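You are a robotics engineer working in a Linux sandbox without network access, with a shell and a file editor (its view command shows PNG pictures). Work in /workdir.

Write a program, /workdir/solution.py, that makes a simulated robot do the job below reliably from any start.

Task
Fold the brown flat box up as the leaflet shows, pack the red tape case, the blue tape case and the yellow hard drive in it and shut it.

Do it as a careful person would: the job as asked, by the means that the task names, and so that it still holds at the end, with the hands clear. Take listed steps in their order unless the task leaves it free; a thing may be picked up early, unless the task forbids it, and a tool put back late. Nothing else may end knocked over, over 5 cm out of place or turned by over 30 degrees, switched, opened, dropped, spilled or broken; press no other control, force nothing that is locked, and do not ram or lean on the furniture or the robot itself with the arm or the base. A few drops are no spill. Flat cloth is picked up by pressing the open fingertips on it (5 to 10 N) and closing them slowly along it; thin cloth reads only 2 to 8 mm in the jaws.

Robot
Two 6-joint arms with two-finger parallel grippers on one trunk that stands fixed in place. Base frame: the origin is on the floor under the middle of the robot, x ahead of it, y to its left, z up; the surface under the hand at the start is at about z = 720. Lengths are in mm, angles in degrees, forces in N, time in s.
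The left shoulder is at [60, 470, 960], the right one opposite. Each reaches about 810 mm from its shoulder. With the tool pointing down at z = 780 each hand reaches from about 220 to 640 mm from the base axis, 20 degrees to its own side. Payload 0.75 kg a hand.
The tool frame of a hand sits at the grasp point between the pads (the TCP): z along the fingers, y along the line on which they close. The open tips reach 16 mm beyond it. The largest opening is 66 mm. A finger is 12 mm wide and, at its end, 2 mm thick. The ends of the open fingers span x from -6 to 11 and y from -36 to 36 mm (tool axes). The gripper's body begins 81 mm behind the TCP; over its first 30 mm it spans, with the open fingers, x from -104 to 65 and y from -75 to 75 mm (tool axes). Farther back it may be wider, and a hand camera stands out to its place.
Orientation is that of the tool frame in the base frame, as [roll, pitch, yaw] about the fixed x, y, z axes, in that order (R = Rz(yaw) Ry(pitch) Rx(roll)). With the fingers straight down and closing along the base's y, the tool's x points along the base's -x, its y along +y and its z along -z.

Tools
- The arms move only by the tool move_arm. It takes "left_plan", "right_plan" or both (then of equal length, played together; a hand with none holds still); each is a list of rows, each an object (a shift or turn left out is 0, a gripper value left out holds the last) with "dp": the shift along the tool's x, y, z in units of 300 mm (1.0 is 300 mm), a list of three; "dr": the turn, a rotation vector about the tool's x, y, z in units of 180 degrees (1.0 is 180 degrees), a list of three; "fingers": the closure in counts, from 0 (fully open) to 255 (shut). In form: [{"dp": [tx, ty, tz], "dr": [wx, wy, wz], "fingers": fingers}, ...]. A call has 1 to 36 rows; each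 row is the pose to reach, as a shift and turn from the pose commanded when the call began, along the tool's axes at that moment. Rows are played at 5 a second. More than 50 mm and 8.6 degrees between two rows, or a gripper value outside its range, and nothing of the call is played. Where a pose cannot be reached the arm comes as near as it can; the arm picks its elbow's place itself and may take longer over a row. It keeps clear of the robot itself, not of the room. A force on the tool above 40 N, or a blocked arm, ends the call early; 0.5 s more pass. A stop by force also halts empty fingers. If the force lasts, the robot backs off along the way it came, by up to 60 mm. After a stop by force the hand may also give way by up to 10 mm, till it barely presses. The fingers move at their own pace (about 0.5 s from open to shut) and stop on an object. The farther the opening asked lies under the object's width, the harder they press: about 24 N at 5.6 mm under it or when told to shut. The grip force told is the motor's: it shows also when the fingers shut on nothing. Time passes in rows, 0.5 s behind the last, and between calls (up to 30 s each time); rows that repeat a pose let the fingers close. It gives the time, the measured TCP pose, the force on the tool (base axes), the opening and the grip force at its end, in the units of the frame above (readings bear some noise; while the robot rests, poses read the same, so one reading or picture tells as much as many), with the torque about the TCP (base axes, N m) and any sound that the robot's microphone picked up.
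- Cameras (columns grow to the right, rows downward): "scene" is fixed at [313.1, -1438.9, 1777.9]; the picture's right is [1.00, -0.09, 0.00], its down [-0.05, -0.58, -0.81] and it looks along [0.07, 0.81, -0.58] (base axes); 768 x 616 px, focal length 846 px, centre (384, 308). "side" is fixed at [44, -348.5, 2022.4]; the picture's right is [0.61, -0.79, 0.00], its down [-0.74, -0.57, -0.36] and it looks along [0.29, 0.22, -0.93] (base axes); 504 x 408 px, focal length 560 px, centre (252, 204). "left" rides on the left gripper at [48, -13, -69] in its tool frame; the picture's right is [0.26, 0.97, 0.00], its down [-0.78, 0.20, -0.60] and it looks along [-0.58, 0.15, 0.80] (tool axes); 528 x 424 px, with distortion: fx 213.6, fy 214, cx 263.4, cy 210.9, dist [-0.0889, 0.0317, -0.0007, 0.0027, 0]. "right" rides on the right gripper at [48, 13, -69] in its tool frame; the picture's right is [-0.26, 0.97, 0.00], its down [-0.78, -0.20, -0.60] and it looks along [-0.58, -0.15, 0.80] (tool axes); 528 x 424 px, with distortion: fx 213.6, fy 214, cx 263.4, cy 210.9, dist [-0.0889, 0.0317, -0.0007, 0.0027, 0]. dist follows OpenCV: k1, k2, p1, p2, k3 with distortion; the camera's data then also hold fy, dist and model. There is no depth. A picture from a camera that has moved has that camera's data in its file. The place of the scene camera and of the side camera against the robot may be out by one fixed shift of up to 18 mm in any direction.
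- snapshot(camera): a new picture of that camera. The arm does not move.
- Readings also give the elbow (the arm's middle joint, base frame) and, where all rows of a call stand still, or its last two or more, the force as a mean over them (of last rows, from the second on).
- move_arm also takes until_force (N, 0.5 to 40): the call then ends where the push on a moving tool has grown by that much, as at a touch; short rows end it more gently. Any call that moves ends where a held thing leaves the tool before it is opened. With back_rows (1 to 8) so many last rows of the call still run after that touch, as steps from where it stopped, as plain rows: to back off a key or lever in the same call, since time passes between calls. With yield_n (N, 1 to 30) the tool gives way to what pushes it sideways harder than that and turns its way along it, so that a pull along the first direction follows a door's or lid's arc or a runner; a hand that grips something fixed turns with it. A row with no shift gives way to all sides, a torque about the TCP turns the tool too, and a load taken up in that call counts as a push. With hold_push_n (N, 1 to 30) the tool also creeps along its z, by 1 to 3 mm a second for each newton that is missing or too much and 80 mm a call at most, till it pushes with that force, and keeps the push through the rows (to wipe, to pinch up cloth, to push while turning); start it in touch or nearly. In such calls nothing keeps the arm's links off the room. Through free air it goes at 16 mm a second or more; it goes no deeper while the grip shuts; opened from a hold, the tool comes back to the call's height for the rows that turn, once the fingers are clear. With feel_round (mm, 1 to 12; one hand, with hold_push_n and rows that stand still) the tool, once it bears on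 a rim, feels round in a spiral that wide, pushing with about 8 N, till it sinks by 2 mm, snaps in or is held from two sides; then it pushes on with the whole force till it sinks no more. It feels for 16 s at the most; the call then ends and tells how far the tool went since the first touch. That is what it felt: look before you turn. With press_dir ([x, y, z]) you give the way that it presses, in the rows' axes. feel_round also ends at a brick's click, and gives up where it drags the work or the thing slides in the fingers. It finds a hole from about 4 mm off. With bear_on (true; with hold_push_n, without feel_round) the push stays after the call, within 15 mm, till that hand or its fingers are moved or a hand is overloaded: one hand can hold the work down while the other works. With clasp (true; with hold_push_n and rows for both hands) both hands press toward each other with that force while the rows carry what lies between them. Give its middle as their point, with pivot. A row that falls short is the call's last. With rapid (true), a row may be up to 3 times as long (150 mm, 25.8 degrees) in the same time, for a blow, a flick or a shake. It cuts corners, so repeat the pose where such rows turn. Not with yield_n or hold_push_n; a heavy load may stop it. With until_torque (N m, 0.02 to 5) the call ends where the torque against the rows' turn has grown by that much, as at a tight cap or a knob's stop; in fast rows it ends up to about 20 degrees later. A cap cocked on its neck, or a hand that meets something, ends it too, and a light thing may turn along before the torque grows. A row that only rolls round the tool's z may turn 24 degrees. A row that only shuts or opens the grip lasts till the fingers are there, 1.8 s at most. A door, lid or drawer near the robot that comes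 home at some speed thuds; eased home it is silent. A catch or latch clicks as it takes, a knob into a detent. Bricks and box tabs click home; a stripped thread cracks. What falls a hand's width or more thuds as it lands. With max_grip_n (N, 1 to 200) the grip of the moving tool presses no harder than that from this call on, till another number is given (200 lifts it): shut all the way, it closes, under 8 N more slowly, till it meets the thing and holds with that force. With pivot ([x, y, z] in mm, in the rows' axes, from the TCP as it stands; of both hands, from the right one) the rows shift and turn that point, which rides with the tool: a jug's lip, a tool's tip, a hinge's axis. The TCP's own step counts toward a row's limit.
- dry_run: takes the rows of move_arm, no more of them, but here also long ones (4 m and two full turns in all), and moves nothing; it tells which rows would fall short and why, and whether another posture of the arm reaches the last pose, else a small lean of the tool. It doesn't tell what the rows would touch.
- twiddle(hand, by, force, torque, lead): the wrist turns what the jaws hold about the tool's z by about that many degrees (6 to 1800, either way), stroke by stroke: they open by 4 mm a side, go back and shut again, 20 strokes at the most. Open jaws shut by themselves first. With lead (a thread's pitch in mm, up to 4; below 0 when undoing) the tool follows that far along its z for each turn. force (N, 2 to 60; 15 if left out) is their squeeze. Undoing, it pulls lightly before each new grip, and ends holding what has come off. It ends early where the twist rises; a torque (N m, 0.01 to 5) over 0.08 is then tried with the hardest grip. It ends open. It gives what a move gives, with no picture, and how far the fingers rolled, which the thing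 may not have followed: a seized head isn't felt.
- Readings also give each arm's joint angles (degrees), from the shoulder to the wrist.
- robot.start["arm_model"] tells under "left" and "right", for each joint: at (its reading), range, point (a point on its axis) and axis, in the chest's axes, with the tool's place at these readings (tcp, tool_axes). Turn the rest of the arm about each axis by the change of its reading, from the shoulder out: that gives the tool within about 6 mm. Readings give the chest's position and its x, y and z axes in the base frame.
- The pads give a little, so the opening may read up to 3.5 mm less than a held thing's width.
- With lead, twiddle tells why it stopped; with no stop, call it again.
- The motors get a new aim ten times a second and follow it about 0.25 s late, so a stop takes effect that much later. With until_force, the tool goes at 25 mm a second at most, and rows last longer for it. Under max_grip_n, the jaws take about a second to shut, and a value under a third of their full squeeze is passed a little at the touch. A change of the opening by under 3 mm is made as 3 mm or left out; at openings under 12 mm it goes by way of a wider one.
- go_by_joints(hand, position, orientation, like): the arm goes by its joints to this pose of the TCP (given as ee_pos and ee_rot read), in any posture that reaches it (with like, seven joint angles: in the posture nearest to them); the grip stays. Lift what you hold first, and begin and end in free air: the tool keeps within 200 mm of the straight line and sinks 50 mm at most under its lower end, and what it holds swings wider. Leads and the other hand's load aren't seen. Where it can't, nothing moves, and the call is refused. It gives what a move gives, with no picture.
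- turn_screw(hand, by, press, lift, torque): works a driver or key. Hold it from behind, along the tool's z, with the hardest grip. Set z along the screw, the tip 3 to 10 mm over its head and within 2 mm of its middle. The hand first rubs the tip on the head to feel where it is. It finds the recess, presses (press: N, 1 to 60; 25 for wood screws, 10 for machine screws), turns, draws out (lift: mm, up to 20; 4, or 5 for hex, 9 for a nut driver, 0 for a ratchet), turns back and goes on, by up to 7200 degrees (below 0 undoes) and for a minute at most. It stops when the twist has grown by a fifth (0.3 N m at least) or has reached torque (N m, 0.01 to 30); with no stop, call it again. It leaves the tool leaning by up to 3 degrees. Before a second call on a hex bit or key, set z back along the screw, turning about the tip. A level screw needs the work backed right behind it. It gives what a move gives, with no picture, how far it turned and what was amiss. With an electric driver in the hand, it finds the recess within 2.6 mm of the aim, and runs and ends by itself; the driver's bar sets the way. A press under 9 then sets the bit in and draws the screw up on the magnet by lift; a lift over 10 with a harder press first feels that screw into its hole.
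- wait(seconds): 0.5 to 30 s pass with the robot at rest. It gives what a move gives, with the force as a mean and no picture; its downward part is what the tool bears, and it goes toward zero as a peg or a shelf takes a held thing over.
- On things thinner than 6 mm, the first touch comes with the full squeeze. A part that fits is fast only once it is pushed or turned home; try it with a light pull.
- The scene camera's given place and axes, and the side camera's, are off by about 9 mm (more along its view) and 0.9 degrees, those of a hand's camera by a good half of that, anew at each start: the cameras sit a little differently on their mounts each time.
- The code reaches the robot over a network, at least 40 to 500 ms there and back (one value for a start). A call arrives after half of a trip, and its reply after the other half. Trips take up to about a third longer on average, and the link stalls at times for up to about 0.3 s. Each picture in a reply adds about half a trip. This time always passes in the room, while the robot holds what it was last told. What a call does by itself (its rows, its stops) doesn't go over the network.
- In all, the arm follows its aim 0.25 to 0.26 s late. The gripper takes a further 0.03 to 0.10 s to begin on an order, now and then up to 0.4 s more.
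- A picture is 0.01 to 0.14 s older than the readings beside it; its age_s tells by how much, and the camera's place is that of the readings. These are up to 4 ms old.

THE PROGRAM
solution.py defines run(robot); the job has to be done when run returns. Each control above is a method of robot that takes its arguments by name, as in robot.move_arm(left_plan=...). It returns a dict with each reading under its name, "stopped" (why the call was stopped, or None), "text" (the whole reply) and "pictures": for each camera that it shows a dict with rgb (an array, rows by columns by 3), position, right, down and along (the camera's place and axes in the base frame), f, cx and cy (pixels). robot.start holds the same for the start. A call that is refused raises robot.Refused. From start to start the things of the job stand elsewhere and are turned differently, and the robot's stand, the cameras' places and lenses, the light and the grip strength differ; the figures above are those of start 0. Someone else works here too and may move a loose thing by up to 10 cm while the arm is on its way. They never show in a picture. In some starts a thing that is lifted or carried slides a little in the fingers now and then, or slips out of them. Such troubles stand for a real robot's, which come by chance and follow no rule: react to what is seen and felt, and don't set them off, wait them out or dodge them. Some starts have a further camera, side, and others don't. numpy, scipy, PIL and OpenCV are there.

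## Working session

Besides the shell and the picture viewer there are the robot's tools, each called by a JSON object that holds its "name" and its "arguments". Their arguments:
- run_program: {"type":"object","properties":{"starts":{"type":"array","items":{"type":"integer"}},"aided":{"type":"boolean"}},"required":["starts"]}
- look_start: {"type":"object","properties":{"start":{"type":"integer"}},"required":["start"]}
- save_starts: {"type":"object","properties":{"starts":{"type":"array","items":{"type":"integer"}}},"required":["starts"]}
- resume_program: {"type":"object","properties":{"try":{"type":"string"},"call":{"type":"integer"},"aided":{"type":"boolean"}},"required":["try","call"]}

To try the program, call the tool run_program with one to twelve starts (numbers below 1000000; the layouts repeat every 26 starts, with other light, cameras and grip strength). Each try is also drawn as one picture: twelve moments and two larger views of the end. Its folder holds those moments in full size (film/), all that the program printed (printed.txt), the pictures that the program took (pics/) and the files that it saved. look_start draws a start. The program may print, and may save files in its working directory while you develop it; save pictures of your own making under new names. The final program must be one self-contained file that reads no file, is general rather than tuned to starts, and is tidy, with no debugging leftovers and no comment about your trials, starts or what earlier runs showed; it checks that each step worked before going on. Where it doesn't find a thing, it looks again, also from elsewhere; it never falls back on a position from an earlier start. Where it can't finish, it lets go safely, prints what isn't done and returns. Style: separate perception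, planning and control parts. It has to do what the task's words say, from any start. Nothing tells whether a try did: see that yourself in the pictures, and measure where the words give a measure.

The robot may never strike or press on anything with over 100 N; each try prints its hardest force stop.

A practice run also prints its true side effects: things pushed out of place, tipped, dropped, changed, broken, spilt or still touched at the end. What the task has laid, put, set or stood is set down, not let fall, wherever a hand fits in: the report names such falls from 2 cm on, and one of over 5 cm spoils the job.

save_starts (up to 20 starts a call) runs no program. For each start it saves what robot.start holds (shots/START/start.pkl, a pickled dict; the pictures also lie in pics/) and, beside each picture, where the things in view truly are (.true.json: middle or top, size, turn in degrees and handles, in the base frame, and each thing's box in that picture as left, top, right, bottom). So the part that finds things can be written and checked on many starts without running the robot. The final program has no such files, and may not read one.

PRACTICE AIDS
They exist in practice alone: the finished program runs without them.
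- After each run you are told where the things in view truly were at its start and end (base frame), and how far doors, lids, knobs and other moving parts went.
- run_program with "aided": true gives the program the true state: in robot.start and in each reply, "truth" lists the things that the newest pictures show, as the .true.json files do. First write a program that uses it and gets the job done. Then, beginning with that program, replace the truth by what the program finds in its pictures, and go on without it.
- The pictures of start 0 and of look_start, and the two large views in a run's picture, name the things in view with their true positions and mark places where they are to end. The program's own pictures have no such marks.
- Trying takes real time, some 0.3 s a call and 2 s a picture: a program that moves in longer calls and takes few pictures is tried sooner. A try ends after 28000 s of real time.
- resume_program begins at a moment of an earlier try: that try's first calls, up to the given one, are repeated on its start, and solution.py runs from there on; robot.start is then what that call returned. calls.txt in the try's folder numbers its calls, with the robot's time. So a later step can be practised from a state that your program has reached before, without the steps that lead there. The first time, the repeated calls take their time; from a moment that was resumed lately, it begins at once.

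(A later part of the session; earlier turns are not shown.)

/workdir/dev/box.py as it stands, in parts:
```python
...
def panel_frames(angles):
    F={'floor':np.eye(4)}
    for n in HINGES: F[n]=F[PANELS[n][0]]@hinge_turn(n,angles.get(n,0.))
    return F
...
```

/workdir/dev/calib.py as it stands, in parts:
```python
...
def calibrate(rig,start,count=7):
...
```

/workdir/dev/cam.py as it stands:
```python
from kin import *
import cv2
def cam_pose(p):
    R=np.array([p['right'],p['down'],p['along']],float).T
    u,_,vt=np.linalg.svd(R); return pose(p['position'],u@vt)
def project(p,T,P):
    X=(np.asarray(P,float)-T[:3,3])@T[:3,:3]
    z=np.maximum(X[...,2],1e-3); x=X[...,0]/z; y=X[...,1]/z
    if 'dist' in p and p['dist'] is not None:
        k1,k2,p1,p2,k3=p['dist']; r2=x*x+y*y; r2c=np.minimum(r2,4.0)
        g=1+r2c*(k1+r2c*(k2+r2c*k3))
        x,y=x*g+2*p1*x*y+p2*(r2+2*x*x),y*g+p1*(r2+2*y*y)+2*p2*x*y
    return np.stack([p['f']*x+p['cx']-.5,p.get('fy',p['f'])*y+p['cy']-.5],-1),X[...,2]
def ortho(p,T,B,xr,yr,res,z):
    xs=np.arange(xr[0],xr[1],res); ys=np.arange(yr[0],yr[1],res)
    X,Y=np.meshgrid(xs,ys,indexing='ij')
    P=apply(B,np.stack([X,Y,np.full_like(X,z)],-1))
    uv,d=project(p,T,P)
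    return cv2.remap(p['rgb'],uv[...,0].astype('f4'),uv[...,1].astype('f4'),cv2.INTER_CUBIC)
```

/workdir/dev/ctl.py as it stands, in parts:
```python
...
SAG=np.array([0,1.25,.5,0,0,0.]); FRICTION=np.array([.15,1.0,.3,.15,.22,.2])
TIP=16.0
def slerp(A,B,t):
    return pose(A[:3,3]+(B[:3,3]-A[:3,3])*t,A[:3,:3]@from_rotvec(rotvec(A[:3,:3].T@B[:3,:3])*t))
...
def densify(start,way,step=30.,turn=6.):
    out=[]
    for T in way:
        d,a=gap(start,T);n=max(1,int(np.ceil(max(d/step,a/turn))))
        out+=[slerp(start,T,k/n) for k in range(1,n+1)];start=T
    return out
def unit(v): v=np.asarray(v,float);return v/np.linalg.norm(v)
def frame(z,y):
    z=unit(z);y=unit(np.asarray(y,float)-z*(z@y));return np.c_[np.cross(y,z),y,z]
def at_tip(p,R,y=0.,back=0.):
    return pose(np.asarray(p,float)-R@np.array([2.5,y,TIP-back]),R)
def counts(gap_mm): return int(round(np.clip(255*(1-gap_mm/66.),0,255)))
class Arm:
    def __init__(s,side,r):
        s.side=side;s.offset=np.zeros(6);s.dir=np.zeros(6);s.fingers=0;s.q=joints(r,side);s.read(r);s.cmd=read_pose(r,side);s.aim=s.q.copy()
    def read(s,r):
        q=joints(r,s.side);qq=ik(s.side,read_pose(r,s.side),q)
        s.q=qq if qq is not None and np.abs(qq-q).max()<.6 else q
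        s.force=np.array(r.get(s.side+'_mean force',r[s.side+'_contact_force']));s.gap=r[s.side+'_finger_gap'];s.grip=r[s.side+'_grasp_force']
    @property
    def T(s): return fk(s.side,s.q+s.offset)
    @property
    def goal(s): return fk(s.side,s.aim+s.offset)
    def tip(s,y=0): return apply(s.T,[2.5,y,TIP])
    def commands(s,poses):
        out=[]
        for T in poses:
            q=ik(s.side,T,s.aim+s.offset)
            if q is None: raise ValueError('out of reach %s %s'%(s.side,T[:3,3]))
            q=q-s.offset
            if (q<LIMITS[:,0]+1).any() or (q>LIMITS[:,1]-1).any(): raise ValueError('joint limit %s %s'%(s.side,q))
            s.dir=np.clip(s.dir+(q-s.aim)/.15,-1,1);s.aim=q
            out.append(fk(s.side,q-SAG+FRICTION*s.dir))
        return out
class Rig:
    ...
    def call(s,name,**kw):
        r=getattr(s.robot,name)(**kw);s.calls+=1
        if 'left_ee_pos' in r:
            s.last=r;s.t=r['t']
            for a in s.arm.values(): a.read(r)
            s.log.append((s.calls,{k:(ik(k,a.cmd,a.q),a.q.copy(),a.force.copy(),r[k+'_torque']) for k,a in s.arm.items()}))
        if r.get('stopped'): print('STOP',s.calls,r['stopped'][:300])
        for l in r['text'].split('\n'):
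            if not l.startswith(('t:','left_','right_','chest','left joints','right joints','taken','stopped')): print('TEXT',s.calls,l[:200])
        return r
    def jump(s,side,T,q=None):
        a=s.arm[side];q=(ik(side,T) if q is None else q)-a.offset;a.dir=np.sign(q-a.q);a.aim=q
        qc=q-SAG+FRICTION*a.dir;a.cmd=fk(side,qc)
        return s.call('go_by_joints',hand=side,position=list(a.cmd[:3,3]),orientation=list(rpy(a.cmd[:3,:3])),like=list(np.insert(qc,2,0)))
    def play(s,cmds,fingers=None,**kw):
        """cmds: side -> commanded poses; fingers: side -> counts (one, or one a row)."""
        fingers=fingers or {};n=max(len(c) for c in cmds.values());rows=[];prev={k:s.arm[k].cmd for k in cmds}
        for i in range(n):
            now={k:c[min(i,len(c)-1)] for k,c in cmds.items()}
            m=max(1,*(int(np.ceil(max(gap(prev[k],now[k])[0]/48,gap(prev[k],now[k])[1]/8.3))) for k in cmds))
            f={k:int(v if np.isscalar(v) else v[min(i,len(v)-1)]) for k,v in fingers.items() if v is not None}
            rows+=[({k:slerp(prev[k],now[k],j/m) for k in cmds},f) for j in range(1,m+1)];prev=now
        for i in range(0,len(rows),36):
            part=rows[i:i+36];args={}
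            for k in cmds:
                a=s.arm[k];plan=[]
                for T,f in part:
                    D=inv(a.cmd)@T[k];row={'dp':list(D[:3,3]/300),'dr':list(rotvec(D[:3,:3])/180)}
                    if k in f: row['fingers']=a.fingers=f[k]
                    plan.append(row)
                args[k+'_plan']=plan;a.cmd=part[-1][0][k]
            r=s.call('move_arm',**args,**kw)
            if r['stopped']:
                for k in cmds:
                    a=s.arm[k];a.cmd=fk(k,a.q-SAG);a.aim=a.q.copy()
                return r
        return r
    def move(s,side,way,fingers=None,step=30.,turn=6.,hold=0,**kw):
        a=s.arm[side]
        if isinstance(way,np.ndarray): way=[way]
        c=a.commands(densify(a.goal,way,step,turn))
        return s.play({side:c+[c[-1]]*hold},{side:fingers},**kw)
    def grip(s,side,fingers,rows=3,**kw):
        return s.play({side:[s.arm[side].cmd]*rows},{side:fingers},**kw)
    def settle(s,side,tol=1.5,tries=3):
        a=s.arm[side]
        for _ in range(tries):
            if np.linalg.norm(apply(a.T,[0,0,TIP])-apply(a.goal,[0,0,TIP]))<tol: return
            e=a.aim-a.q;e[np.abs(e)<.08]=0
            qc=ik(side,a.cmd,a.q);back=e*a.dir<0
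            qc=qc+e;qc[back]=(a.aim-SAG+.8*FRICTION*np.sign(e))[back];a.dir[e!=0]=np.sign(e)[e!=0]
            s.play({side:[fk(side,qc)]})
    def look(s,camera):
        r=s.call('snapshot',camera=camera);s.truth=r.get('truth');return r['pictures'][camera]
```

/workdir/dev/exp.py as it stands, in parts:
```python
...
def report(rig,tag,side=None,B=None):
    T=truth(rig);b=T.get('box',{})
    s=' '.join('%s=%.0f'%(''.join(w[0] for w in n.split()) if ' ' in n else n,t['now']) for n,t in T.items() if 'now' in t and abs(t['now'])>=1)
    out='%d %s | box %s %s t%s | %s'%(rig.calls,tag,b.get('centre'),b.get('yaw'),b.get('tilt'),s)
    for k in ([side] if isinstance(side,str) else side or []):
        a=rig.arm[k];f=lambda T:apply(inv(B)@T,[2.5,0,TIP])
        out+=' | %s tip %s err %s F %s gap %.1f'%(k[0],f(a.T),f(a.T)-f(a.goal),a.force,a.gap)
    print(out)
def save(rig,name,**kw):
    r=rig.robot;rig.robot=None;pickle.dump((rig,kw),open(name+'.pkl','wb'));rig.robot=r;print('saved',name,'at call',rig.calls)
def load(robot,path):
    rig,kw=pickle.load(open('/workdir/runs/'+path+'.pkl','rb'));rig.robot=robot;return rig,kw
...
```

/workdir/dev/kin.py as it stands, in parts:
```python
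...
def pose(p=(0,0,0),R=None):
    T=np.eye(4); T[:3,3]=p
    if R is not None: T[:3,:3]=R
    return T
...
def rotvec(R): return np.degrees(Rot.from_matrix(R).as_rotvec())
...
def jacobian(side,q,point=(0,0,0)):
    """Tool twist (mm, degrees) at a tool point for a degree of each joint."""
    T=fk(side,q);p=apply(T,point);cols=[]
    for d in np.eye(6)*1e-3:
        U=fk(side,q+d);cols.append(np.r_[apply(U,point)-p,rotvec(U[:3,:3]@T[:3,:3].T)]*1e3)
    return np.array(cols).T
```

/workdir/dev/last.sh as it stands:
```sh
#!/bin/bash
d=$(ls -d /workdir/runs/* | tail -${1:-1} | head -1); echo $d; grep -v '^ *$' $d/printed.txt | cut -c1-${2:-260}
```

```bash
/workdir/dev/last.sh 1 420 | sed 's/| box.*| \([lr]\) tip/\1/'
```

```text
/workdir/runs/007_start17
left [222, 164, 162, 184, 150, 133, 129]
[159, 253]
right [161, 220, 141, 176, 156, 186, 155]
res [0.4 0.5 0.7 0.8 0.7 0.9 0.5 1.  0.1 0.3 0.3 0.5 0.5 0.3 0.3 0.3 0.3]
place [array([401.1, -75.9, 181.5])] 
offset {'right': array([-0.8,  0.1, -0.2,  2.2,  0.4,  2. ]), 'left': array([ 0.7,  0. ,  0.3, -2.4, -0.8,  3.5])} 
shift {'right': array([-0.4, -1.2,  2.5,  0.2, -0.4, -0.2]), 'left': array([ 1.4,  4. , -2.4,  0. , -0.2, -0.4]), 'scene': array([ -2. ,   3.8, -18.8,  -0.4,  -0.6,  -0.1]), 'side': array([-12.4,  -3.2,  -1.1,   0.2,  -0.4,   0.1])}
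saved cal at call 34
37 press [0, 0, -3] r [ 303.1 -521.1  720.4] err [ 3.1 -1.1  3.4] F [-7.2  1.5 13.9] gap 0.0
STOP 38 stopped in row 3 (right hand): the force on the tool passed its limit at 50 N (the readings are from after the stop); the commanded pose is now the measured one
TEXT 38 stops so far: 1, the hardest at 50 N
38 press [0, 0, -10] r [ 303.4 -526.7  720.8] err [0. 0. 0.] F [-7.1 -7.9 17.3] gap 1.8
STOP 39 stopped in row 3 (right hand): the force on the tool passed its limit at 54 N (the readings are from after the stop); the commanded pose is now the measured one
TEXT 39 stops so far: 2, the hardest at 54 N
39 press [0, 0, -20] r [ 303.7 -525.3  720.6] err [0. 0. 0.] F [-2.2  2.4 14.4] gap 0.0
STOP 40 stopped in row 3 (right hand): the force on the tool passed its limit at 61 N (the readings are from after the stop); the commanded pose is now the measured one
TEXT 40 stops so far: 3, the hardest at 61 N
40 press [8, 0, -20] r [ 303.6 -525.2  720.6] err [0. 0. 0.] F [-1.4  0.  12.9] gap 0.0
STOP 41 stopped in row 4 (right hand): the force on the tool passed its limit at 49 N (the readings are from after the stop); the commanded pose is now the measured one
TEXT 41 stops so far: 4, the hardest at 61 N
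41 press [0, 8, -20] r [ 303.6 -525.1  720.6] err [0. 0. 0.] F [-1.9 -0.4 11.6] gap 0.0
STOP 42 stopped in row 3 (right hand): the force on the tool passed its limit at 48 N (the readings are from after the stop); the commanded pose is now the measured one
TEXT 42 stops so far: 5, the hardest at 61 N
42 press [-8, 0, -20] r [ 303.7 -525.2  720.7] err [0. 0. 0.] F [-2.8  0.6 11.6] gap 0.0
STOP 43 stopped in row 3 (right hand): the force on the tool passed its limit at 59 N (the readings are from after the stop); the commanded pose is now the measured one
TEXT 43 stops so far: 6, the hardest at 61 N
43 press [0, -8, -20] r [ 303.7 -525.1  720.7] err [0. 0. 0.] F [-1.4  0.9 10.6] gap 0.0
TEXT 44 stops so far: 6, the hardest at 61 N
TEXT 45 stops so far: 6, the hardest at 61 N
TEXT 46 stops so far: 6, the hardest at 61 N
TEXT 47 stops so far: 6, the hardest at 61 N
47 press [0, 0, -3] l [330.4 166.7 719.7] err [ 0.4 -3.3  2.7] F [-2.5  3.4  6.9] gap 0.0
TEXT 48 stops so far: 6, the hardest at 61 N
48 press [0, 0, -10] l [330.5 166.6 719.6] err [ 0.5 -3.4  9.6] F [-8.7  9.5 21.9] gap 0.0
STOP 49 stopped in row 3 (left hand): the force on the tool passed its limit at 45 N (the readings are from after the stop); the commanded pose is now the measured one
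TEXT 49 stops so far: 7, the hardest at 61 N
49 press [0, 0, -20] l [330.6 164.9 720. ] err [0. 0. 0.] F [0.  0.7 0.1] gap 0.0
STOP 50 stopped in row 5 (left hand): the force on the tool passed its limit at 47 N (the readings are from after the stop); the commanded pose is now the measured one
TEXT 50 stops so far: 8, the hardest at 61 N
50 press [8, 0, -20] l [331.1 165.1 719.9] err [0. 0. 0.] F [-2.2  0.3  3.8] gap 0.2
STOP 51 stopped in row 5 (left hand): the force on the tool passed its limit at 51 N (the readings are from after the stop); the commanded pose is now the measured one
TEXT 51 stops so far: 9, the hardest at 61 N
51 press [0, 8, -20] l [331.  165.8 720.2] err [0. 0. 0.] F [-2.4  3.  -0.6] gap 0.0
STOP 52 stopped in row 6 (left hand): the force on the tool passed its limit at 45 N (the readings are from after the stop); the commanded pose is now the measured one
TEXT 52 stops so far: 10, the hardest at 61 N
52 press [-8, 0, -20] l [331.2 165.8 720.1] err [0. 0. 0.] F [-5.4 11.4 36.5] gap 0.2
STOP 53 stopped in row 4 (left hand): the force on the tool passed its limit at 48 N (the readings are from after the stop); the commanded pose is now the measured one
TEXT 53 stops so far: 11, the hardest at 61 N
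53 press [0, -8, -20] l [331.1 165.2 719.9] err [0. 0. 0.] F [-0.2  0.4  6.4] gap 0.8
TEXT 54 stops so far: 11, the hardest at 61 N
TEXT 55 stops so far: 11, the hardest at 61 N
TEXT 56 stops so far: 11, the hardest at 61 N
STOP 57 stopped in row 5 (left hand): the force on the tool passed its limit at 42 N (the readings are from after the stop); the commanded pose is now the measured one
TEXT 57 stops so far: 12, the hardest at 61 N
57 press [0, 0, -3] l [332.  169.5 722.3] err [0. 0. 0.] F [-13.6  15.3  23.1] gap 0.0
STOP 58 stopped in row 3 (left hand): the force on the tool passed its limit at 54 N (the readings are from after the stop); the commanded pose is now the measured one
TEXT 58 stops so far: 13, the hardest at 61 N
58 press [0, 0, -10] l [332.  169.4 722.3] err [0. 0. 0.] F [-5.1  8.  12.8] gap 0.0
STOP 59 stopped in row 3 (left hand): the force on the tool passed its limit at 55 N (the readings are from after the stop); the commanded pose is now the measured one
TEXT 59 stops so far: 14, the hardest at 61 N
59 press [0, 0, -20] l [332.1 169.5 722.4] err [0. 0. 0.] F [-5.   5.7 11. ] gap 0.0
STOP 60 stopped in row 4 (left hand): the force on the tool passed its limit at 47 N (the readings are from after the stop); the commanded pose is now the measured one
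TEXT 60 stops so far: 15, the hardest at 61 N
60 press [8, 0, -20] l [332.  169.5 722.4] err [0. 0. 0.] F [-3.3  3.6  8.6] gap 0.0
STOP 61 stopped in row 5 (left hand): the force on the tool passed its limit at 56 N (the readings are from after the stop); the commanded pose is now the measured one
TEXT 61 stops so far: 16, the hardest at 61 N
61 press [0, 8, -20] l [332.6 170.  722.3] err [0. 0. 0.] F [-1.9  1.5  5.1] gap 0.0
STOP 62 stopped in row 5 (left hand): the force on the tool passed its limit at 50 N (the readings are from after the stop); the commanded pose is now the measured one
TEXT 62 stops so far: 17, the hardest at 61 N
62 press [-8, 0, -20] l [332.6 170.1 722.4] err [0. 0. 0.] F [-0.5  3.1  5.9] gap 0.0
STOP 63 stopped in row 4 (left hand): the force on the tool passed its limit at 47 N (the readings are from after the stop); the commanded pose is now the measured one
TEXT 63 stops so far: 18, the hardest at 61 N
63 press [0, -8, -20] l [332.5 170.2 722.4] err [0. 0. 0.] F [-0.8  2.4  6. ] gap 0.0
TEXT 64 stops so far: 18, the hardest at 61 N
saved end at call 64
```

```bash
cd /workdir/dev; python3 -c "
from exp import *
np.set_printoptions(precision=2)
rig,kw=pickle.load(open('../runs/007_start17/end.pkl','rb'))
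for c,d in rig.log:
    if c in(36,37,46,47,48):
        k='right' if c<45 else 'left';qc,q,F,M=d[k];J=jacobian(k,q);tau=J[:3].T@F/1000*57.3+J[3:].T@M
        print(c,k,'e',q-qc,'tau',tau,F,M)
"; python3 - <<'EOF'
s=open('/workdir/dev/ctl.py').read()
s=s.replace("'taken','stopped')","'taken','stopped','stops so far')")
open('/workdir/dev/ctl.py','w').write(s)
EOF
```

```text
36 right e [ 0.15 -0.14 -0.17 -0.18  0.37  0.33] tau [ 0.03 -0.5  -0.4   0.03 -0.05  0.02] [0.6 0.1 1.8] [0.0, 0.07, -0.02]
37 right e [-0.   -0.4   0.4   0.09  1.   -0.16] tau [ 0.03 -1.68  2.43  0.01  1.6  -0.01] [-7.16  1.54 13.92] [0.04, 0.16, 0.01]
46 left e [ 0.04  0.2  -0.12 -0.01  0.49  0.1 ] tau [ 0.14 -0.59 -0.44  0.02 -0.01 -0.01] [ 0.2 -0.7  1.4] [0.11, 0.05, -0.01]
47 left e [ 0.08 -0.02  0.41 -0.01  0.34  0.08] tau [-0.1  -1.77  0.65 -0.06  0.96 -0.05] [-2.52  3.37  6.93] [0.06, 0.12, -0.05]
48 left e [ 0.03 -1.    0.57  0.1   1.37 -0.05] tau [ 0.09 -5.8   1.78  0.04  2.87 -0.04] [-8.69  9.52 21.95] [0.13, 0.28, -0.05]
```

```bash
cd /workdir/dev; python3 - <<'EOF'
s=open('ctl.py').read()
s=s.replace("TIP=16.0","TIP=16.0\nSTIFF=np.array([3.,4.2,3.3,1.0,1.85,.6])")
s=s.replace("def commands(s,poses):\n        out=[]\n        for T in poses:","def commands(s,poses,push=None):\n        out=[];p0=s.push;s.push=p0 if push is None else np.asarray(push,float)\n        for i,T in enumerate(poses):")
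s=s.replace("""            s.dir=np.clip(s.dir+(q-s.aim)/.15,-1,1);s.aim=q
            out.append(fk(s.side,q-SAG+FRICTION*s.dir))""","""            F=p0+(s.push-p0)*(i+1)/len(poses);load=jacobian(s.side,q,[2.5,0,TIP])[:3].T@F*np.degrees(1e-3)/STIFF
            s.dir=np.clip(s.dir+(q+load-s.aim-s.load)/.15,-1,1);s.aim=q;s.load=load
            out.append(fk(s.side,q+load-SAG+FRICTION*s.dir))""")
s=s.replace("class Arm:\n","class Arm:\n    push=np.zeros(3);load=np.zeros(6)\n")
s=s.replace("step=30.,turn=6.,hold=0,**kw):","step=30.,turn=6.,hold=0,push=None,**kw):").replace("c=a.commands(densify(a.goal,way,step,turn))","c=a.commands(densify(a.goal,way,step,turn),push)")
s=s.replace("a.cmd=fk(k,a.q-SAG);a.aim=a.q.copy()","a.cmd=fk(k,a.q);a.aim=a.q.copy();a.push=np.zeros(3);a.load=np.zeros(6)")
s=s.replace("a.dir=np.sign(q-a.q);a.aim=q\n","a.dir=np.sign(q-a.q);a.aim=q;a.push=np.zeros(3);a.load=np.zeros(6)\n")
s=s.replace("qc[back]=(a.aim-SAG","qc[back]=(a.aim+a.load-SAG")
open('ctl.py','w').write(s)
s=open('exp.py').read()
s=s.replace("(rig.calls,tag,b.get('centre'),b.get('yaw'),b.get('tilt'),s)","(rig.calls,tag,[int(v) for v in b.get('centre',[])],b.get('yaw'),b.get('tilt'),s)")
s+='''
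def span(B,a,b,flip,lean=0.):
    """tool pose with its fingertips at a and b (box frame)"""
    a,b=np.array(a,float),np.array(b,float);y=unit(b-a);z=unit(np.array([0,0,-1.])+y*y[2])
    return B@at_tip((a+b)/2,frame(z,y*flip)@ry(lean))
def best_flip(side,f):
    return min((1,-1),key=lambda s:abs(ik(side,f(s))[5]))
'''
open('exp.py','w').write(s)
EOF
cat > ../solution.py <<'EOF'
import sys; sys.path.insert(0,'/workdir/dev')
from exp import *
@guard
def run(robot):
    rig,kw=load(robot,'007_start17/cal');B=kw['B'];R='right';up=lambda T,h:pose([0,0,h])@T
    a=np.array([90,0,3.]);b=np.array([151,0,0.])
    flip=best_flip(R,lambda s:span(B,a,b,s));T=span(B,a,b,flip)
    rig.jump(R,up(T,100));rig.move(R,up(T,10),fingers=counts(61),step=15);rig.settle(R);report(rig,'above',R,B)
    rig.move(R,[up(T,4),T],step=3);report(rig,'touch',R,B)
    rig.move(R,[T]*3,push=[0,0,-10],hold=2);report(rig,'press',R,B)
    save(rig,'pressed',B=B)
    rig.look(R)
    a=a+[3,0,0]
    rig.grip(R,255,rows=8,max_grip_n=6);report(rig,'squeeze',R,B)
    for th in (5,10,15,20,30,40,50):
        b=np.array([101.5+43.5*np.cos(np.radians(th)),0,43.5*np.sin(np.radians(th))])
        a2=a.copy();a2[0]=87
        rig.move(R,span(B,a2,b,flip),turn=2.5,hold=1);report(rig,'roll %d'%th,R,B)
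    rig.look(R);rig.look('scene')
    rig.move(R,up(rig.arm[R].goal,60),fingers=0,push=[0,0,0]);report(rig,'away',R,B)
EOF
```

```text
(no output)
```

{"name": "resume_program", "arguments": {"try": "007_start17", "call": 34, "aided": true}}

```text
start 17: the program ran to its end; ended at 72 s after 17 calls; force stops 0; side effects: none; picture: runs/008_start17/film.png
truly, at the start (base frame, mm): brown flat box middle [400.0, -77.0, 721.0], turned -178.0 degrees; red tape case middle [481.0, 347.0, 740.0], turned 28.0 degrees; brown flat box inside top [400.0, -79.0, 723.0], turned -178.0 degrees; blue tape case middle [521.0, 272.0, 740.0], turned 28.0 degrees; yellow hard drive middle [561.0, 197.0, 740.0], turned 28.0 degrees; brown flat box right side middle [277.0, -81.0, 721.0], turned to 0.0 degrees (shut 90.0, open 0.0); brown flat box right front ear middle [274.0, 19.0, 721.0], turned to -0.0 degrees (shut 90.0, open 0.0); brown flat box right back ear middle [280.0, -178.0, 721.0], turned to 0.0 degrees (shut 90.0, open 0.0); brown flat box front wall middle [397.0, 21.0, 721.0], turned to -0.0 degrees (shut 90.0, open 0.0); brown flat box wall top middle [397.0, 46.0, 721.0], turned to -0.0 degrees (shut 90.0, open 0.0); brown flat box back wall middle [403.0, -176.0, 721.0], turned to -0.0 degrees (shut 90.0, open 0.0); brown flat box inner wall middle [396.0, 70.0, 721.0], turned to 0.0 degrees (shut 90.0, open 0.0); brown flat box right lid wing middle [293.0, -275.0, 721.0], turned to 0.0 degrees (shut 90.0, open 0.0); brown flat box lid middle [406.0, -269.0, 721.0], turned to 0.0 degrees (shut 90.0, open 0.0); brown flat box left side middle [523.0, -74.0, 721.0], turned to 0.0 degrees (shut 90.0, open 0.0); small work board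 middle [521.0, 272.0, 726.0], turned 28.0 degrees
truly, at the end (base frame, mm): brown flat box middle [403.0, -77.0, 722.0], turned -178.0 degrees; red tape case middle [481.0, 347.0, 740.0], turned 28.0 degrees; brown flat box inside top [403.0, -79.0, 723.0], turned -178.0 degrees; blue tape case middle [521.0, 272.0, 740.0], turned 28.0 degrees; yellow hard drive middle [561.0, 197.0, 740.0], turned 28.0 degrees; brown flat box right side middle [282.0, -81.0, 729.0], turned to 21.1 degrees (shut 90.0, open 0.0); brown flat box right front ear middle [279.0, 20.0, 729.0], turned to -0.0 degrees (shut 90.0, open 0.0); brown flat box right back ear middle [285.0, -178.0, 729.0], turned to 0.1 degrees (shut 90.0, open 0.0); brown flat box front wall middle [401.0, 21.0, 722.0], turned to 0.3 degrees (shut 90.0, open 0.0); brown flat box back wall middle [406.0, -175.0, 722.0], turned to -0.0 degrees (shut 90.0, open 0.0); brown flat box wall top middle [400.0, 46.0, 722.0], turned to -0.0 degrees (shut 90.0, open 0.0); brown flat box inner wall middle [399.0, 70.0, 722.0], turned to -0.0 degrees (shut 90.0, open 0.0); brown flat box right lid wing middle [295.0, -274.0, 722.0], turned to 0.1 degrees (shut 90.0, open 0.0); brown flat box lid middle [409.0, -268.0, 721.0], turned to 0.0 degrees (shut 90.0, open 0.0); brown flat box left side middle [526.0, -74.0, 722.0], turned to 0.0 degrees (shut 90.0, open 0.0); brown flat box left front ear middle [523.0, 27.0, 722.0], turned to 0.3 degrees (shut 90.0, open 0.0)
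truly, parts that move: brown flat box right side turns from 90 (shut) to 0 (open) degrees: 0 at the start, 0 to 48.1 on the way, 21.1 at the end; brown flat box right front ear turns from 90 (shut) to 0 (open) degrees: -0 at the start, -0 to -0 on the way, -0 at the end; brown flat box right back ear turns from 90 (shut) to 0 (open) degrees: 0 at the start, 0 to 0.1 on the way, 0.1 at the end; brown flat box front wall turns from 90 (shut) to 0 (open) degrees: -0 at the start, -0 to 0.3 on the way, 0.3 at the end; brown flat box wall top turns from 90 (shut) to 0 (open) degrees: -0 at the start, -0 to -0 on the way, -0 at the end; brown flat box back wall turns from 90 (shut) to 0 (open) degrees: -0 at the start, -0 to 0.1 on the way, -0 at the end; brown flat box inner wall turns from 90 (shut) to 0 (open) degrees: 0 at the start, 0 to 0 on the way, -0 at the end; brown flat box right lid wing turns from 90 (shut) to 0 (open) degrees: 0 at the start, 0 to 0.1 on the way, 0.1 at the end
```

```bash
/workdir/dev/last.sh
```

```text
/workdir/runs/008_start17
37 above | box [400, -77, 721] -178.0 t0 |  | r tip [119.7  -1.2  11.4] err [-0.8 -1.2 -0.1] F [-0.7  0.2  1.3] gap 61.0
38 touch | box [401, -77, 722] -178.0 t0 |  | r tip [120.3   0.1   1.9] err [-0.2  0.1  0.4] F [-1.2 -2.3  1.1] gap 61.0
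39 press | box [401, -77, 722] -178.0 t0 |  | r tip [120.5   0.1   1.9] err [0.  0.1 0.4] F [ 0.6  1.1 17.3] gap 60.7
saved pressed at call 39
41 squeeze | box [398, -77, 721] -178.0 t0 |  | r tip [119.5   0.4   2. ] err [-1.   0.4  0.5] F [-0.4 -0.4 14.6] gap 53.8
42 roll 5 | box [398, -77, 721] -178.0 t0 | rs=5 | r tip [119.7   0.6   3.6] err [3.8 0.6 0.2] F [-5.5 -5.9 15.4] gap 53.6
43 roll 10 | box [398, -77, 721] -178.0 t0 | rs=10 | r tip [119.3   0.4   5.6] err [3.7 0.4 0.3] F [-5.  -5.2 14.9] gap 53.4
44 roll 15 | box [398, -77, 721] -178.0 t0 | rs=14 | r tip [118.7   0.3   7.1] err [ 3.4  0.3 -0. ] F [-5.8 -4.5 16.3] gap 53.0
45 roll 20 | box [398, -77, 721] -178.0 t0 | rs=18 | r tip [118.4   0.2   9.1] err [3.7 0.2 0.2] F [-6.9 -5.8 14.8] gap 52.7
46 roll 30 | box [398, -77, 721] -178.0 t0 | rs=28 | r tip [116.7   0.3  12.5] err [3.6 0.3 0.1] F [-6.7 -6.3 15.5] gap 51.8
47 roll 40 | box [398, -77, 721] -178.0 t0 | rs=38 | r tip [114.6   0.3  15.5] err [3.7 0.3 0. ] F [-8.2 -6.4 15.2] gap 50.8
48 roll 50 | box [399, -77, 721] -178.0 t0 | rs=48 | r tip [111.7   0.1  18.3] err [3.5 0.1 0.2] F [-7.9 -8.9 16.7] gap 49.2
51 away | box [403, -77, 722] -178.0 t0 | rs=21 | r tip [108.9   1.1  72.9] err [ 0.7  1.1 -5.3] F [-0.7 -0.3 -1.7] gap 66.0
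```

```bash
cd /workdir/dev
cat >> exp.py <<'EOF'
def on_panel(B,angles,name,point,toward,flip=1,tilt=0.,lean=0.):
    """tool gripping a panel by its faces, tips at the flat-blank point, pointing along 'toward' (flat-blank direction)"""
    F=B@panel_frames(angles)[name]
    return F@at_tip([point[0],point[1],CARD/2],frame([toward[0],toward[1],0],[0,0,flip])@rx(tilt*flip)@ry(lean))
up=lambda T,h:pose([0,0,h])@T
EOF
cat > ../solution.py <<'EOF'
import sys; sys.path.insert(0,'/workdir/dev')
from exp import *
@guard
def run(robot):
    rig,kw=load(robot,'008_start17/pressed');B=kw['B'];R='right'
    a=np.array([90,0,3.]);b=np.array([151,0,0.])
    flip=best_flip(R,lambda s:span(B,a,b,s))
    rig.grip(R,255,rows=8,max_grip_n=6);a[0]=91
    way=[span(B,a,[101.5+43.5*np.cos(np.radians(th)),0,43.5*np.sin(np.radians(th))],flip) for th in range(5,61,5)]
    rig.move(R,way,turn=4,hold=1);report(rig,'rolled',R,B)
    rig.move(R,[rig.arm[R].goal]*2,push=[0,0,0]);rig.grip(R,0,max_grip_n=200);report(rig,'released',R,B)
    rig.call('wait',seconds=20);report(rig,'waited',R,B)
    V=lambda x,z:B@at_tip([x,0,z],frame([0,0,-1],[flip,0,0]))
    rig.move(R,[V(122,25),V(122,8)],step=8);report(rig,'straddle',R,B)
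    way=[V(101.5+20*(1-t),8+10*t) for t in np.linspace(0,1,11)[1:]]
    rig.play({R:rig.arm[R].commands(way)},{R:[counts(g) for g in np.linspace(60,0,10)]},max_grip_n=12);report(rig,'closed',R,B)
    rig.grip(R,255,rows=4);report(rig,'closed',R,B)
    G=lambda th:on_panel(B,{'sideR':th},'sideR',(118,0),(-1,0),-flip)
    last=90
    for th in (90,105,120,135):
        rig.move(R,[G(t) for t in np.linspace(last,th,5)],turn=4,hold=1);report(rig,'bent %d'%th,R,B)
        rig.grip(R,0);report(rig,'released',R,B)
        last=max(90,th-25);rig.move(R,G(last));report(rig,'back',R,B)
        if th==120: rig.call('wait',seconds=30);report(rig,'waited',R,B);save(rig,'side',B=B)
        if th<135: rig.grip(R,255,rows=6)
    rig.move(R,up(rig.arm[R].goal,60));rig.call('wait',seconds=30);report(rig,'waited',R,B);rig.look('scene')
EOF
```

```text
(no output)
```

{"name": "resume_program", "arguments": {"try": "008_start17", "call": 39, "aided": true}}

```text
start 17: the program ran to its end; ended at 195 s after 27 calls; force stops 1, the hardest at 40 N; side effects: none; picture: runs/009_start17/film.png
truly, at the start (base frame, mm): brown flat box middle [400.0, -77.0, 721.0], turned -178.0 degrees; red tape case middle [481.0, 347.0, 740.0], turned 28.0 degrees; brown flat box inside top [400.0, -79.0, 723.0], turned -178.0 degrees; blue tape case middle [521.0, 272.0, 740.0], turned 28.0 degrees; yellow hard drive middle [561.0, 197.0, 740.0], turned 28.0 degrees; brown flat box right side middle [277.0, -81.0, 721.0], turned to 0.0 degrees (shut 90.0, open 0.0); brown flat box right front ear middle [274.0, 19.0, 721.0], turned to -0.0 degrees (shut 90.0, open 0.0); brown flat box right back ear middle [280.0, -178.0, 721.0], turned to 0.0 degrees (shut 90.0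, open 0.0); brown flat box front wall middle [397.0, 21.0, 721.0], turned to -0.0 degrees (shut 90.0, open 0.0); brown flat box wall top middle [397.0, 46.0, 721.0], turned to -0.0 degrees (shut 90.0, open 0.0); brown flat box back wall middle [403.0, -176.0, 721.0], turned to -0.0 degrees (shut 90.0, open 0.0); brown flat box inner wall middle [396.0, 70.0, 721.0], turned to 0.0 degrees (shut 90.0, open 0.0); brown flat box right lid wing middle [293.0, -275.0, 721.0], turned to 0.0 degrees (shut 90.0, open 0.0); brown flat box lid middle [406.0, -269.0, 721.0], turned to 0.0 degrees (shut 90.0, open 0.0); brown flat box left side middle [523.0, -74.0, 721.0], turned to 0.0 degrees (shut 90.0, open 0.0); small work board middle [521.0, 272.0, 726.0], turned 28.0 degrees
truly, at the end (base frame, mm): brown flat box middle [405.0, -74.0, 722.0], turned -178.0 degrees; red tape case middle [481.0, 347.0, 740.0], turned 28.0 degrees; brown flat box inside top [405.0, -76.0, 723.0], turned -178.0 degrees; blue tape case middle [521.0, 272.0, 740.0], turned 28.0 degrees; yellow hard drive middle [561.0, 197.0, 740.0], turned 28.0 degrees; brown flat box right side middle [282.0, -78.0, 722.0], turned to 0.7 degrees (shut 90.0, open 0.0); brown flat box right front ear middle [279.0, 22.0, 722.0], turned to 0.7 degrees (shut 90.0, open 0.0); brown flat box right back ear middle [286.0, -176.0, 722.0], turned to 0.8 degrees (shut 90.0, open 0.0); brown flat box front wall middle [402.0, 24.0, 722.0], turned to 0.7 degrees (shut 90.0, open 0.0); brown flat box back wall middle [408.0, -173.0, 722.0], turned to 0.0 degrees (shut 90.0, open 0.0); brown flat box wall top middle [401.0, 49.0, 722.0], turned to -0.0 degrees (shut 90.0, open 0.0); brown flat box inner wall middle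 [400.0, 73.0, 722.0], turned to -0.0 degrees (shut 90.0, open 0.0); brown flat box right lid wing middle [298.0, -272.0, 722.0], turned to 0.1 degrees (shut 90.0, open 0.0); brown flat box left side middle [528.0, -70.0, 722.0], turned to 0.2 degrees (shut 90.0, open 0.0); brown flat box lid middle [411.0, -266.0, 722.0], turned to -0.0 degrees (shut 90.0, open 0.0); brown flat box left front ear middle [525.0, 30.0, 722.0], turned to 0.5 degrees (shut 90.0, open 0.0)
truly, parts that move: brown flat box right side turns from 90 (shut) to 0 (open) degrees: 0 at the start, 0 to 0.7 on the way, 0.7 at the end; brown flat box right front ear turns from 90 (shut) to 0 (open) degrees: -0 at the start, -0 to 0.7 on the way, 0.7 at the end; brown flat box right back ear turns from 90 (shut) to 0 (open) degrees: 0 at the start, 0 to 0.8 on the way, 0.8 at the end; brown flat box front wall turns from 90 (shut) to 0 (open) degrees: -0 at the start, -0 to 0.8 on the way, 0.7 at the end; brown flat box wall top turns from 90 (shut) to 0 (open) degrees: -0 at the start, -0 to -0 on the way, -0 at the end; brown flat box back wall turns from 90 (shut) to 0 (open) degrees: -0 at the start, -0 to 0.2 on the way, 0 at the end; brown flat box inner wall turns from 90 (shut) to 0 (open) degrees: 0 at the start, 0 to 0 on the way, -0 at the end; brown flat box right lid wing turns from 90 (shut) to 0 (open) degrees: 0 at the start, 0 to 0.1 on the way, 0.1 at the end
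```

```bash
/workdir/dev/last.sh; head -3 /workdir/runs/008_start17/calls.txt
```

```text
/workdir/runs/009_start17
41 rolled | box [388, -78, 722] -177.0 t0 |  | r tip [108.5   5.6   8. ] err [  1.4   5.6 -12.3] F [-4.3 -4.4  2.5] gap 0.0
43 released | box [392, -77, 721] -177.0 t0 |  | r tip [105.   -3.1  28.4] err [-2.1 -3.1  8. ] F [-1.1 -0.   2.5] gap 65.4
44 waited | box [393, -77, 721] -177.0 t0 |  | r tip [103.1  -3.7  28.7] err [-4.  -3.7  8.4] F [0.3 0.9 0.8] gap 66.0
45 straddle | box [391, -79, 722] -177.0 t0 |  | r tip [120.8  -1.5   9.2] err [-1.2 -1.5  1.2] F [-0.8  0.   3. ] gap 66.0
46 closed | box [391, -79, 722] -177.0 t0 |  | r tip [100.6  -0.3  18.6] err [-0.9 -0.3  0.6] F [-2.6 -3.2  1.1] gap 30.2
47 closed | box [391, -79, 722] -177.0 t0 |  | r tip [100.1  -0.4  18.7] err [-1.4 -0.4  0.7] F [-2.6 -4.   1.2] gap 3.7
48 bent 90 | box [391, -79, 722] -177.0 t0 |  | r tip [99.9 -0.3 18.6] err [-1.6 -0.3  0.6] F [-1.4 -2.2  0.9] gap 0.8
49 released | box [391, -79, 722] -177.0 t0 |  | r tip [99.8 -0.4 18.6] err [-1.7 -0.4  0.6] F [-1.4 -2.4  1.1] gap 65.8
50 back | box [391, -79, 722] -177.0 t0 |  | r tip [99.7 -0.4 18.5] err [-1.8 -0.4  0.5] F [-1.1 -2.1  1.1] gap 65.8
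52 bent 105 | box [391, -79, 722] -177.0 t0 |  | r tip [95.6 -0.6 17.5] err [-1.6 -0.6  0.1] F [-2.9 -5.2  1. ] gap 0.0
53 released | box [391, -79, 722] -177.0 t0 |  | r tip [95.2 -0.8 17.7] err [-2.  -0.8  0.2] F [-1.7 -2.1  1.2] gap 65.9
54 back | box [391, -79, 721] -177.0 t0 |  | r tip [101.4  -1.   16.4] err [-0.1 -1.  -1.6] F [ 1.6  4.6 -2.5] gap 65.9
56 bent 120 | box [391, -79, 721] -177.0 t0 |  | r tip [92.1  0.2 16. ] err [-1.2  0.2  0.2] F [-4.7 -5.7  1.3] gap 0.0
57 released | box [395, -78, 721] -177.0 t0 |  | r tip [94.1 -1.9 20.3] err [ 0.8 -1.9  4.5] F [-4.5 -4.3  8.1] gap 64.8
58 back | box [397, -78, 721] -178.0 t0 |  | r tip [99.6 -1.5 16.1] err [-0.4 -1.5 -1.8] F [ 2.8  4.7 -1.9] gap 66.0
59 waited | box [397, -78, 721] -178.0 t0 |  | r tip [99.2 -1.8 20.4] err [-0.8 -1.8  2.5] F [ 1.8  2.6 -1.8] gap 66.0
saved side at call 59
61 bent 135 | box [397, -78, 721] -178.0 t0 |  | r tip [89.   0.1 12.3] err [-0.8  0.1 -0.9] F [-5.8 -6.3  2.4] gap 0.2
STOP 62 stopped in row 1 (right hand): the force on the tool passed its limit at 40 N (the readings are from after the stop); the commanded pose is now the measured one
62 released | box [406, -74, 721] -178.0 t0 |  | r tip [91.1 -3.5 25. ] err [0. 0. 0.] F [-7.1 -6.2  8.7] gap 55.4
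63 back | box [405, -74, 722] -178.0 t0 |  | r tip [92.4 -2.  18.8] err [-3.4 -2.   1.8] F [ 4.   4.7 -3.3] gap 42.1
65 waited | box [405, -74, 722] -178.0 t0 |  | r tip [90.8 -4.1 87.3] err [-5.  -4.1 10.3] F [ 1.2  1.5 -1.7] gap 42.1
1 2.3 s go_by_joints
2 4.5 s go_by_joints
3 4.6 s snapshot
```

```bash
cd /workdir/dev; python3 - <<'EOF'
s=open('exp.py').read()
s=s.replace("out+=' | %s tip %s err %s F %s gap %.1f'%(k[0],f(a.T),f(a.T)-f(a.goal),a.force,a.gap)","out+=' | %s tip %s err %s rot %s F %s gap %.1f/%.0f'%(k[0],f(a.T),f(a.T)-f(a.goal),rotvec(a.goal[:3,:3].T@a.T[:3,:3]),a.force,a.gap,a.grip)")
open('exp.py','w').write(s)
s=open('../solution.py').read()
s=s.replace("rig.grip(R,255,rows=8,max_grip_n=6);a[0]=91","rig.grip(R,255,rows=8,max_grip_n=6);a[0]=91;report(rig,'squeezed',R,B)")
s=s.replace("    rig.move(R,way,turn=4,hold=1);report(rig,'rolled',R,B)","""    for w in way[:3]: rig.move(R,w,turn=2.5,hold=1);report(rig,'roll',R,B)
    if rig.arm[R].gap<30: return
    rig.move(R,way[3:],turn=4,hold=1);report(rig,'rolled',R,B)""")
s=s.replace("rig.grip(R,0);report(rig,'released',R,B)","rig.move(R,G(th-22),fingers=counts(24),turn=3);report(rig,'released',R,B)").replace("last=max(90,th-25);rig.move(R,G(last));report(rig,'back',R,B)","last=max(90,th-25);rig.move(R,G(last),fingers=counts(40));report(rig,'back',R,B)")
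s=s.replace("rig.grip(R,255,rows=6)","rig.grip(R,255,rows=8)")
open('../solution.py','w').write(s)
EOF
sed -n 38,44p ../runs/009_start17/calls.txt;sed -n 38,44p ../runs/008_start17/calls.txt
```

```text
38 49.3 s move_arm
39 51.0 s move_arm
40 58.0 s move_arm
41 63.5 s move_arm
42 64.6 s move_arm
43 66.2 s move_arm
44 86.9 s wait
38 49.3 s move_arm
39 51.0 s move_arm
40 51.1 s snapshot
41 58.2 s move_arm
42 59.5 s move_arm
43 60.8 s move_arm
44 62.6 s move_arm
```

{"name": "resume_program", "arguments": {"try": "008_start17", "call": 39, "aided": true}}

```text
start 17: the program ran to its end; ended at 197 s after 30 calls; force stops 0; side effects: none; picture: runs/010_start17/film.png
truly, at the start (base frame, mm): brown flat box middle [400.0, -77.0, 721.0], turned -178.0 degrees; red tape case middle [481.0, 347.0, 740.0], turned 28.0 degrees; brown flat box inside top [400.0, -79.0, 723.0], turned -178.0 degrees; blue tape case middle [521.0, 272.0, 740.0], turned 28.0 degrees; yellow hard drive middle [561.0, 197.0, 740.0], turned 28.0 degrees; brown flat box right side middle [277.0, -81.0, 721.0], turned to 0.0 degrees (shut 90.0, open 0.0); brown flat box right front ear middle [274.0, 19.0, 721.0], turned to -0.0 degrees (shut 90.0, open 0.0); brown flat box right back ear middle [280.0, -178.0, 721.0], turned to 0.0 degrees (shut 90.0, open 0.0); brown flat box front wall middle [397.0, 21.0, 721.0], turned to -0.0 degrees (shut 90.0, open 0.0); brown flat box wall top middle [397.0, 46.0, 721.0], turned to -0.0 degrees (shut 90.0, open 0.0); brown flat box back wall middle [403.0, -176.0, 721.0], turned to -0.0 degrees (shut 90.0, open 0.0); brown flat box inner wall middle [396.0, 70.0, 721.0], turned to 0.0 degrees (shut 90.0, open 0.0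); brown flat box right lid wing middle [293.0, -275.0, 721.0], turned to 0.0 degrees (shut 90.0, open 0.0); brown flat box lid middle [406.0, -269.0, 721.0], turned to 0.0 degrees (shut 90.0, open 0.0); brown flat box left side middle [523.0, -74.0, 721.0], turned to 0.0 degrees (shut 90.0, open 0.0); small work board middle [521.0, 272.0, 726.0], turned 28.0 degrees
truly, at the end (base frame, mm): brown flat box middle [387.0, -78.0, 722.0], turned -177.0 degrees; red tape case middle [481.0, 347.0, 740.0], turned 28.0 degrees; brown flat box inside top [387.0, -80.0, 723.0], turned -177.0 degrees; blue tape case middle [521.0, 272.0, 740.0], turned 28.0 degrees; yellow hard drive middle [561.0, 197.0, 740.0], turned 28.0 degrees; brown flat box right side middle [264.0, -85.0, 722.0], turned to 0.4 degrees (shut 90.0, open 0.0); brown flat box right front ear middle [259.0, 15.0, 722.0], turned to 0.2 degrees (shut 90.0, open 0.0); brown flat box right back ear middle [270.0, -182.0, 722.0], turned to 0.4 degrees (shut 90.0, open 0.0); brown flat box front wall middle [382.0, 20.0, 722.0], turned to 0.1 degrees (shut 90.0, open 0.0); brown flat box back wall middle [393.0, -176.0, 722.0], turned to -0.0 degrees (shut 90.0, open 0.0); brown flat box wall top middle [380.0, 45.0, 722.0], turned to -0.0 degrees (shut 90.0, open 0.0); brown flat box inner wall middle [379.0, 69.0, 722.0], turned to -0.0 degrees (shut 90.0, open 0.0); brown flat box left side middle [510.0, -71.0, 722.0], turned to 0.0 degrees (shut 90.0, open 0.0); brown flat box right lid wing middle [285.0, -278.0, 722.0], turned to 0.1 degrees (shut 90.0, open 0.0); brown flat box lid middle [398.0, -269.0, 721.0], turned to 0.0 degrees (shut 90.0, open 0.0); brown flat box left front ear middle [504.0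, 29.0, 722.0], turned to 0.1 degrees (shut 90.0, open 0.0)
truly, parts that move: brown flat box right side turns from 90 (shut) to 0 (open) degrees: 0 at the start, 0 to 9.8 on the way, 0.4 at the end; brown flat box right front ear turns from 90 (shut) to 0 (open) degrees: -0 at the start, -0 to 0.2 on the way, 0.2 at the end; brown flat box right back ear turns from 90 (shut) to 0 (open) degrees: 0 at the start, 0 to 0.5 on the way, 0.4 at the end; brown flat box front wall turns from 90 (shut) to 0 (open) degrees: -0 at the start, -0 to 0.1 on the way, 0.1 at the end; brown flat box wall top turns from 90 (shut) to 0 (open) degrees: -0 at the start, -0 to -0 on the way, -0 at the end; brown flat box back wall turns from 90 (shut) to 0 (open) degrees: -0 at the start, -0 to 0.1 on the way, -0 at the end; brown flat box inner wall turns from 90 (shut) to 0 (open) degrees: 0 at the start, 0 to 0 on the way, -0 at the end; brown flat box right lid wing turns from 90 (shut) to 0 (open) degrees: 0 at the start, 0 to 0.1 on the way, 0.1 at the end
```

```bash
/workdir/dev/last.sh
```

```text
/workdir/runs/010_start17
40 squeezed | box [398, -77, 721] -178.0 t0 |  | r tip [119.7   0.3   1.9] err [-0.8  0.3  0.4] rot [-0.  -0.1 -0.2] F [-0.4 -0.4 14.7] gap 53.8/5
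41 roll | box [398, -77, 721] -178.0 t0 | rs=4 | r tip [119.5   0.5   3.5] err [1.6 0.5 0.2] rot [ 0.2 -0.1 -0.2] F [-2.4 -3.1 13.2] gap 53.6/5
42 roll | box [398, -77, 721] -178.0 t0 | rs=10 | r tip [119.3   0.3   5.5] err [1.6 0.3 0.2] rot [ 0.   0.3 -0.2] F [-4.6 -5.2 14.6] gap 53.4/4
43 roll | box [396, -77, 721] -178.0 t0 |  | r tip [115.4   0.9   6.4] err [-1.9  0.9 -0.7] rot [ 0.2 -0.1 -0.3] F [0.1 0.1 9.4] gap 41.2/0
44 rolled | box [383, -78, 722] -176.0 t0 |  | r tip [108.7   5.7   7.9] err [  1.6   5.7 -12.5] rot [0.4 1.1 0.8] F [-6.  -4.5  2.2] gap 0.0/26
46 released | box [388, -76, 721] -177.0 t0 |  | r tip [106.6  -3.1  28.5] err [-0.5 -3.1  8.2] rot [-0.1 -0.1 -0.3] F [-2.  -1.   2.7] gap 65.0/0
47 waited | box [389, -76, 721] -177.0 t0 |  | r tip [103.1  -3.5  28.8] err [-4.  -3.5  8.5] rot [ 0.7 -0.4 -0.4] F [-0.3  0.2  0.6] gap 65.8/0
48 straddle | box [387, -78, 721] -177.0 t0 |  | r tip [120.9  -0.9   8.9] err [-1.1 -0.9  0.9] rot [ 0.3  0.1 -0. ] F [ 0.3 -0.9  1.3] gap 65.8/0
49 closed | box [387, -78, 721] -177.0 t0 |  | r tip [100.4  -0.4  18.3] err [-1.1 -0.4  0.3] rot [ 0.  -0.  -0.2] F [-1.9 -3.9  1.2] gap 29.8/0
50 closed | box [387, -78, 721] -177.0 t0 |  | r tip [100.   -0.8  18.5] err [-1.5 -0.8  0.5] rot [ 0.  -0.  -0.2] F [-2.3 -4.   1.2] gap 7.4/0
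51 bent 90 | box [387, -78, 721] -177.0 t0 |  | r tip [99.3 -0.6 18.3] err [-2.2 -0.6  0.3] rot [ 0.  -0.  -0.2] F [-1.5 -2.3  1.2] gap 0.0/0
52 released | box [387, -78, 721] -177.0 t0 |  | r tip [106.7  -1.1  15.5] err [-1.  -1.1 -1.3] rot [-0.2 -0.1 -0.1] F [ 2.2  3.5 -3.1] gap 24.0/0
53 back | box [387, -78, 721] -177.0 t0 |  | r tip [100.8  -0.8  19.1] err [-0.7 -0.8  1.1] rot [ 0.4 -0.2 -0.2] F [-1.6 -4.   0.9] gap 40.0/0
55 bent 105 | box [387, -78, 721] -177.0 t0 |  | r tip [96.1 -0.2 18.1] err [-1.2 -0.2  0.6] rot [ 0.2 -0.   0.1] F [-4.  -5.2  1.5] gap 0.0/19
56 released | box [387, -78, 721] -177.0 t0 |  | r tip [102.9  -1.2  15.9] err [-0.6 -1.2 -2. ] rot [-0.2 -0.2  0.3] F [ 2.2  3.6 -2.9] gap 24.0/0
57 back | box [387, -78, 721] -177.0 t0 |  | r tip [100.4  -0.6  19. ] err [-1.1 -0.6  1. ] rot [ 0.3 -0.  -0. ] F [-1.8 -3.6  1.1] gap 40.0/0
59 bent 120 | box [387, -78, 721] -177.0 t0 |  | r tip [92.3  0.1 16. ] err [-0.9  0.1  0.2] rot [ 0.3  0.2 -0.3] F [-4.5 -4.1  1.1] gap 0.0/7
60 released | box [387, -78, 721] -177.0 t0 |  | r tip [98.3 -0.3 15.5] err [-0.9 -0.3 -2.4] rot [-0.4  0.1  0.3] F [ 3.2  4.7 -3.9] gap 24.0/0
61 back | box [387, -78, 721] -177.0 t0 |  | r tip [99.2  0.  16.1] err [-0.9  0.  -1.9] rot [-0.3 -0.  -0.3] F [ 3.3  4.4 -2.9] gap 40.0/0
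62 waited | box [387, -78, 721] -177.0 t0 |  | r tip [99.2 -1.9 21.5] err [-0.9 -1.9  3.5] rot [ 0.1 -0.5 -0.4] F [ 1.5  2.2 -1.8] gap 40.0/0
saved side at call 62
64 bent 135 | box [387, -78, 721] -177.0 t0 |  | r tip [88.6  0.9 11.9] err [-1.2  0.9 -1.2] rot [-0.   0.2  0.2] F [-5.6 -5.5  2.1] gap 0.0/14
65 released | box [387, -78, 722] -177.0 t0 |  | r tip [94.4  0.4 13.6] err [-0.7  0.4 -3.1] rot [-0.3  0.   0.2] F [ 5.   4.7 -3.1] gap 24.0/0
66 back | box [387, -78, 722] -177.0 t0 |  | r tip [95.5  0.3 13.5] err [-0.3  0.3 -3.5] rot [-0.3  0.1  0.2] F [ 3.7  3.7 -2.4] gap 40.0/0
68 waited | box [387, -78, 722] -177.0 t0 |  | r tip [93.1 -3.2 82.3] err [-2.8 -3.2  5.3] rot [ 0.4 -0.5 -0.3] F [ 0.8  1.  -1.7] gap 40.0/0
```

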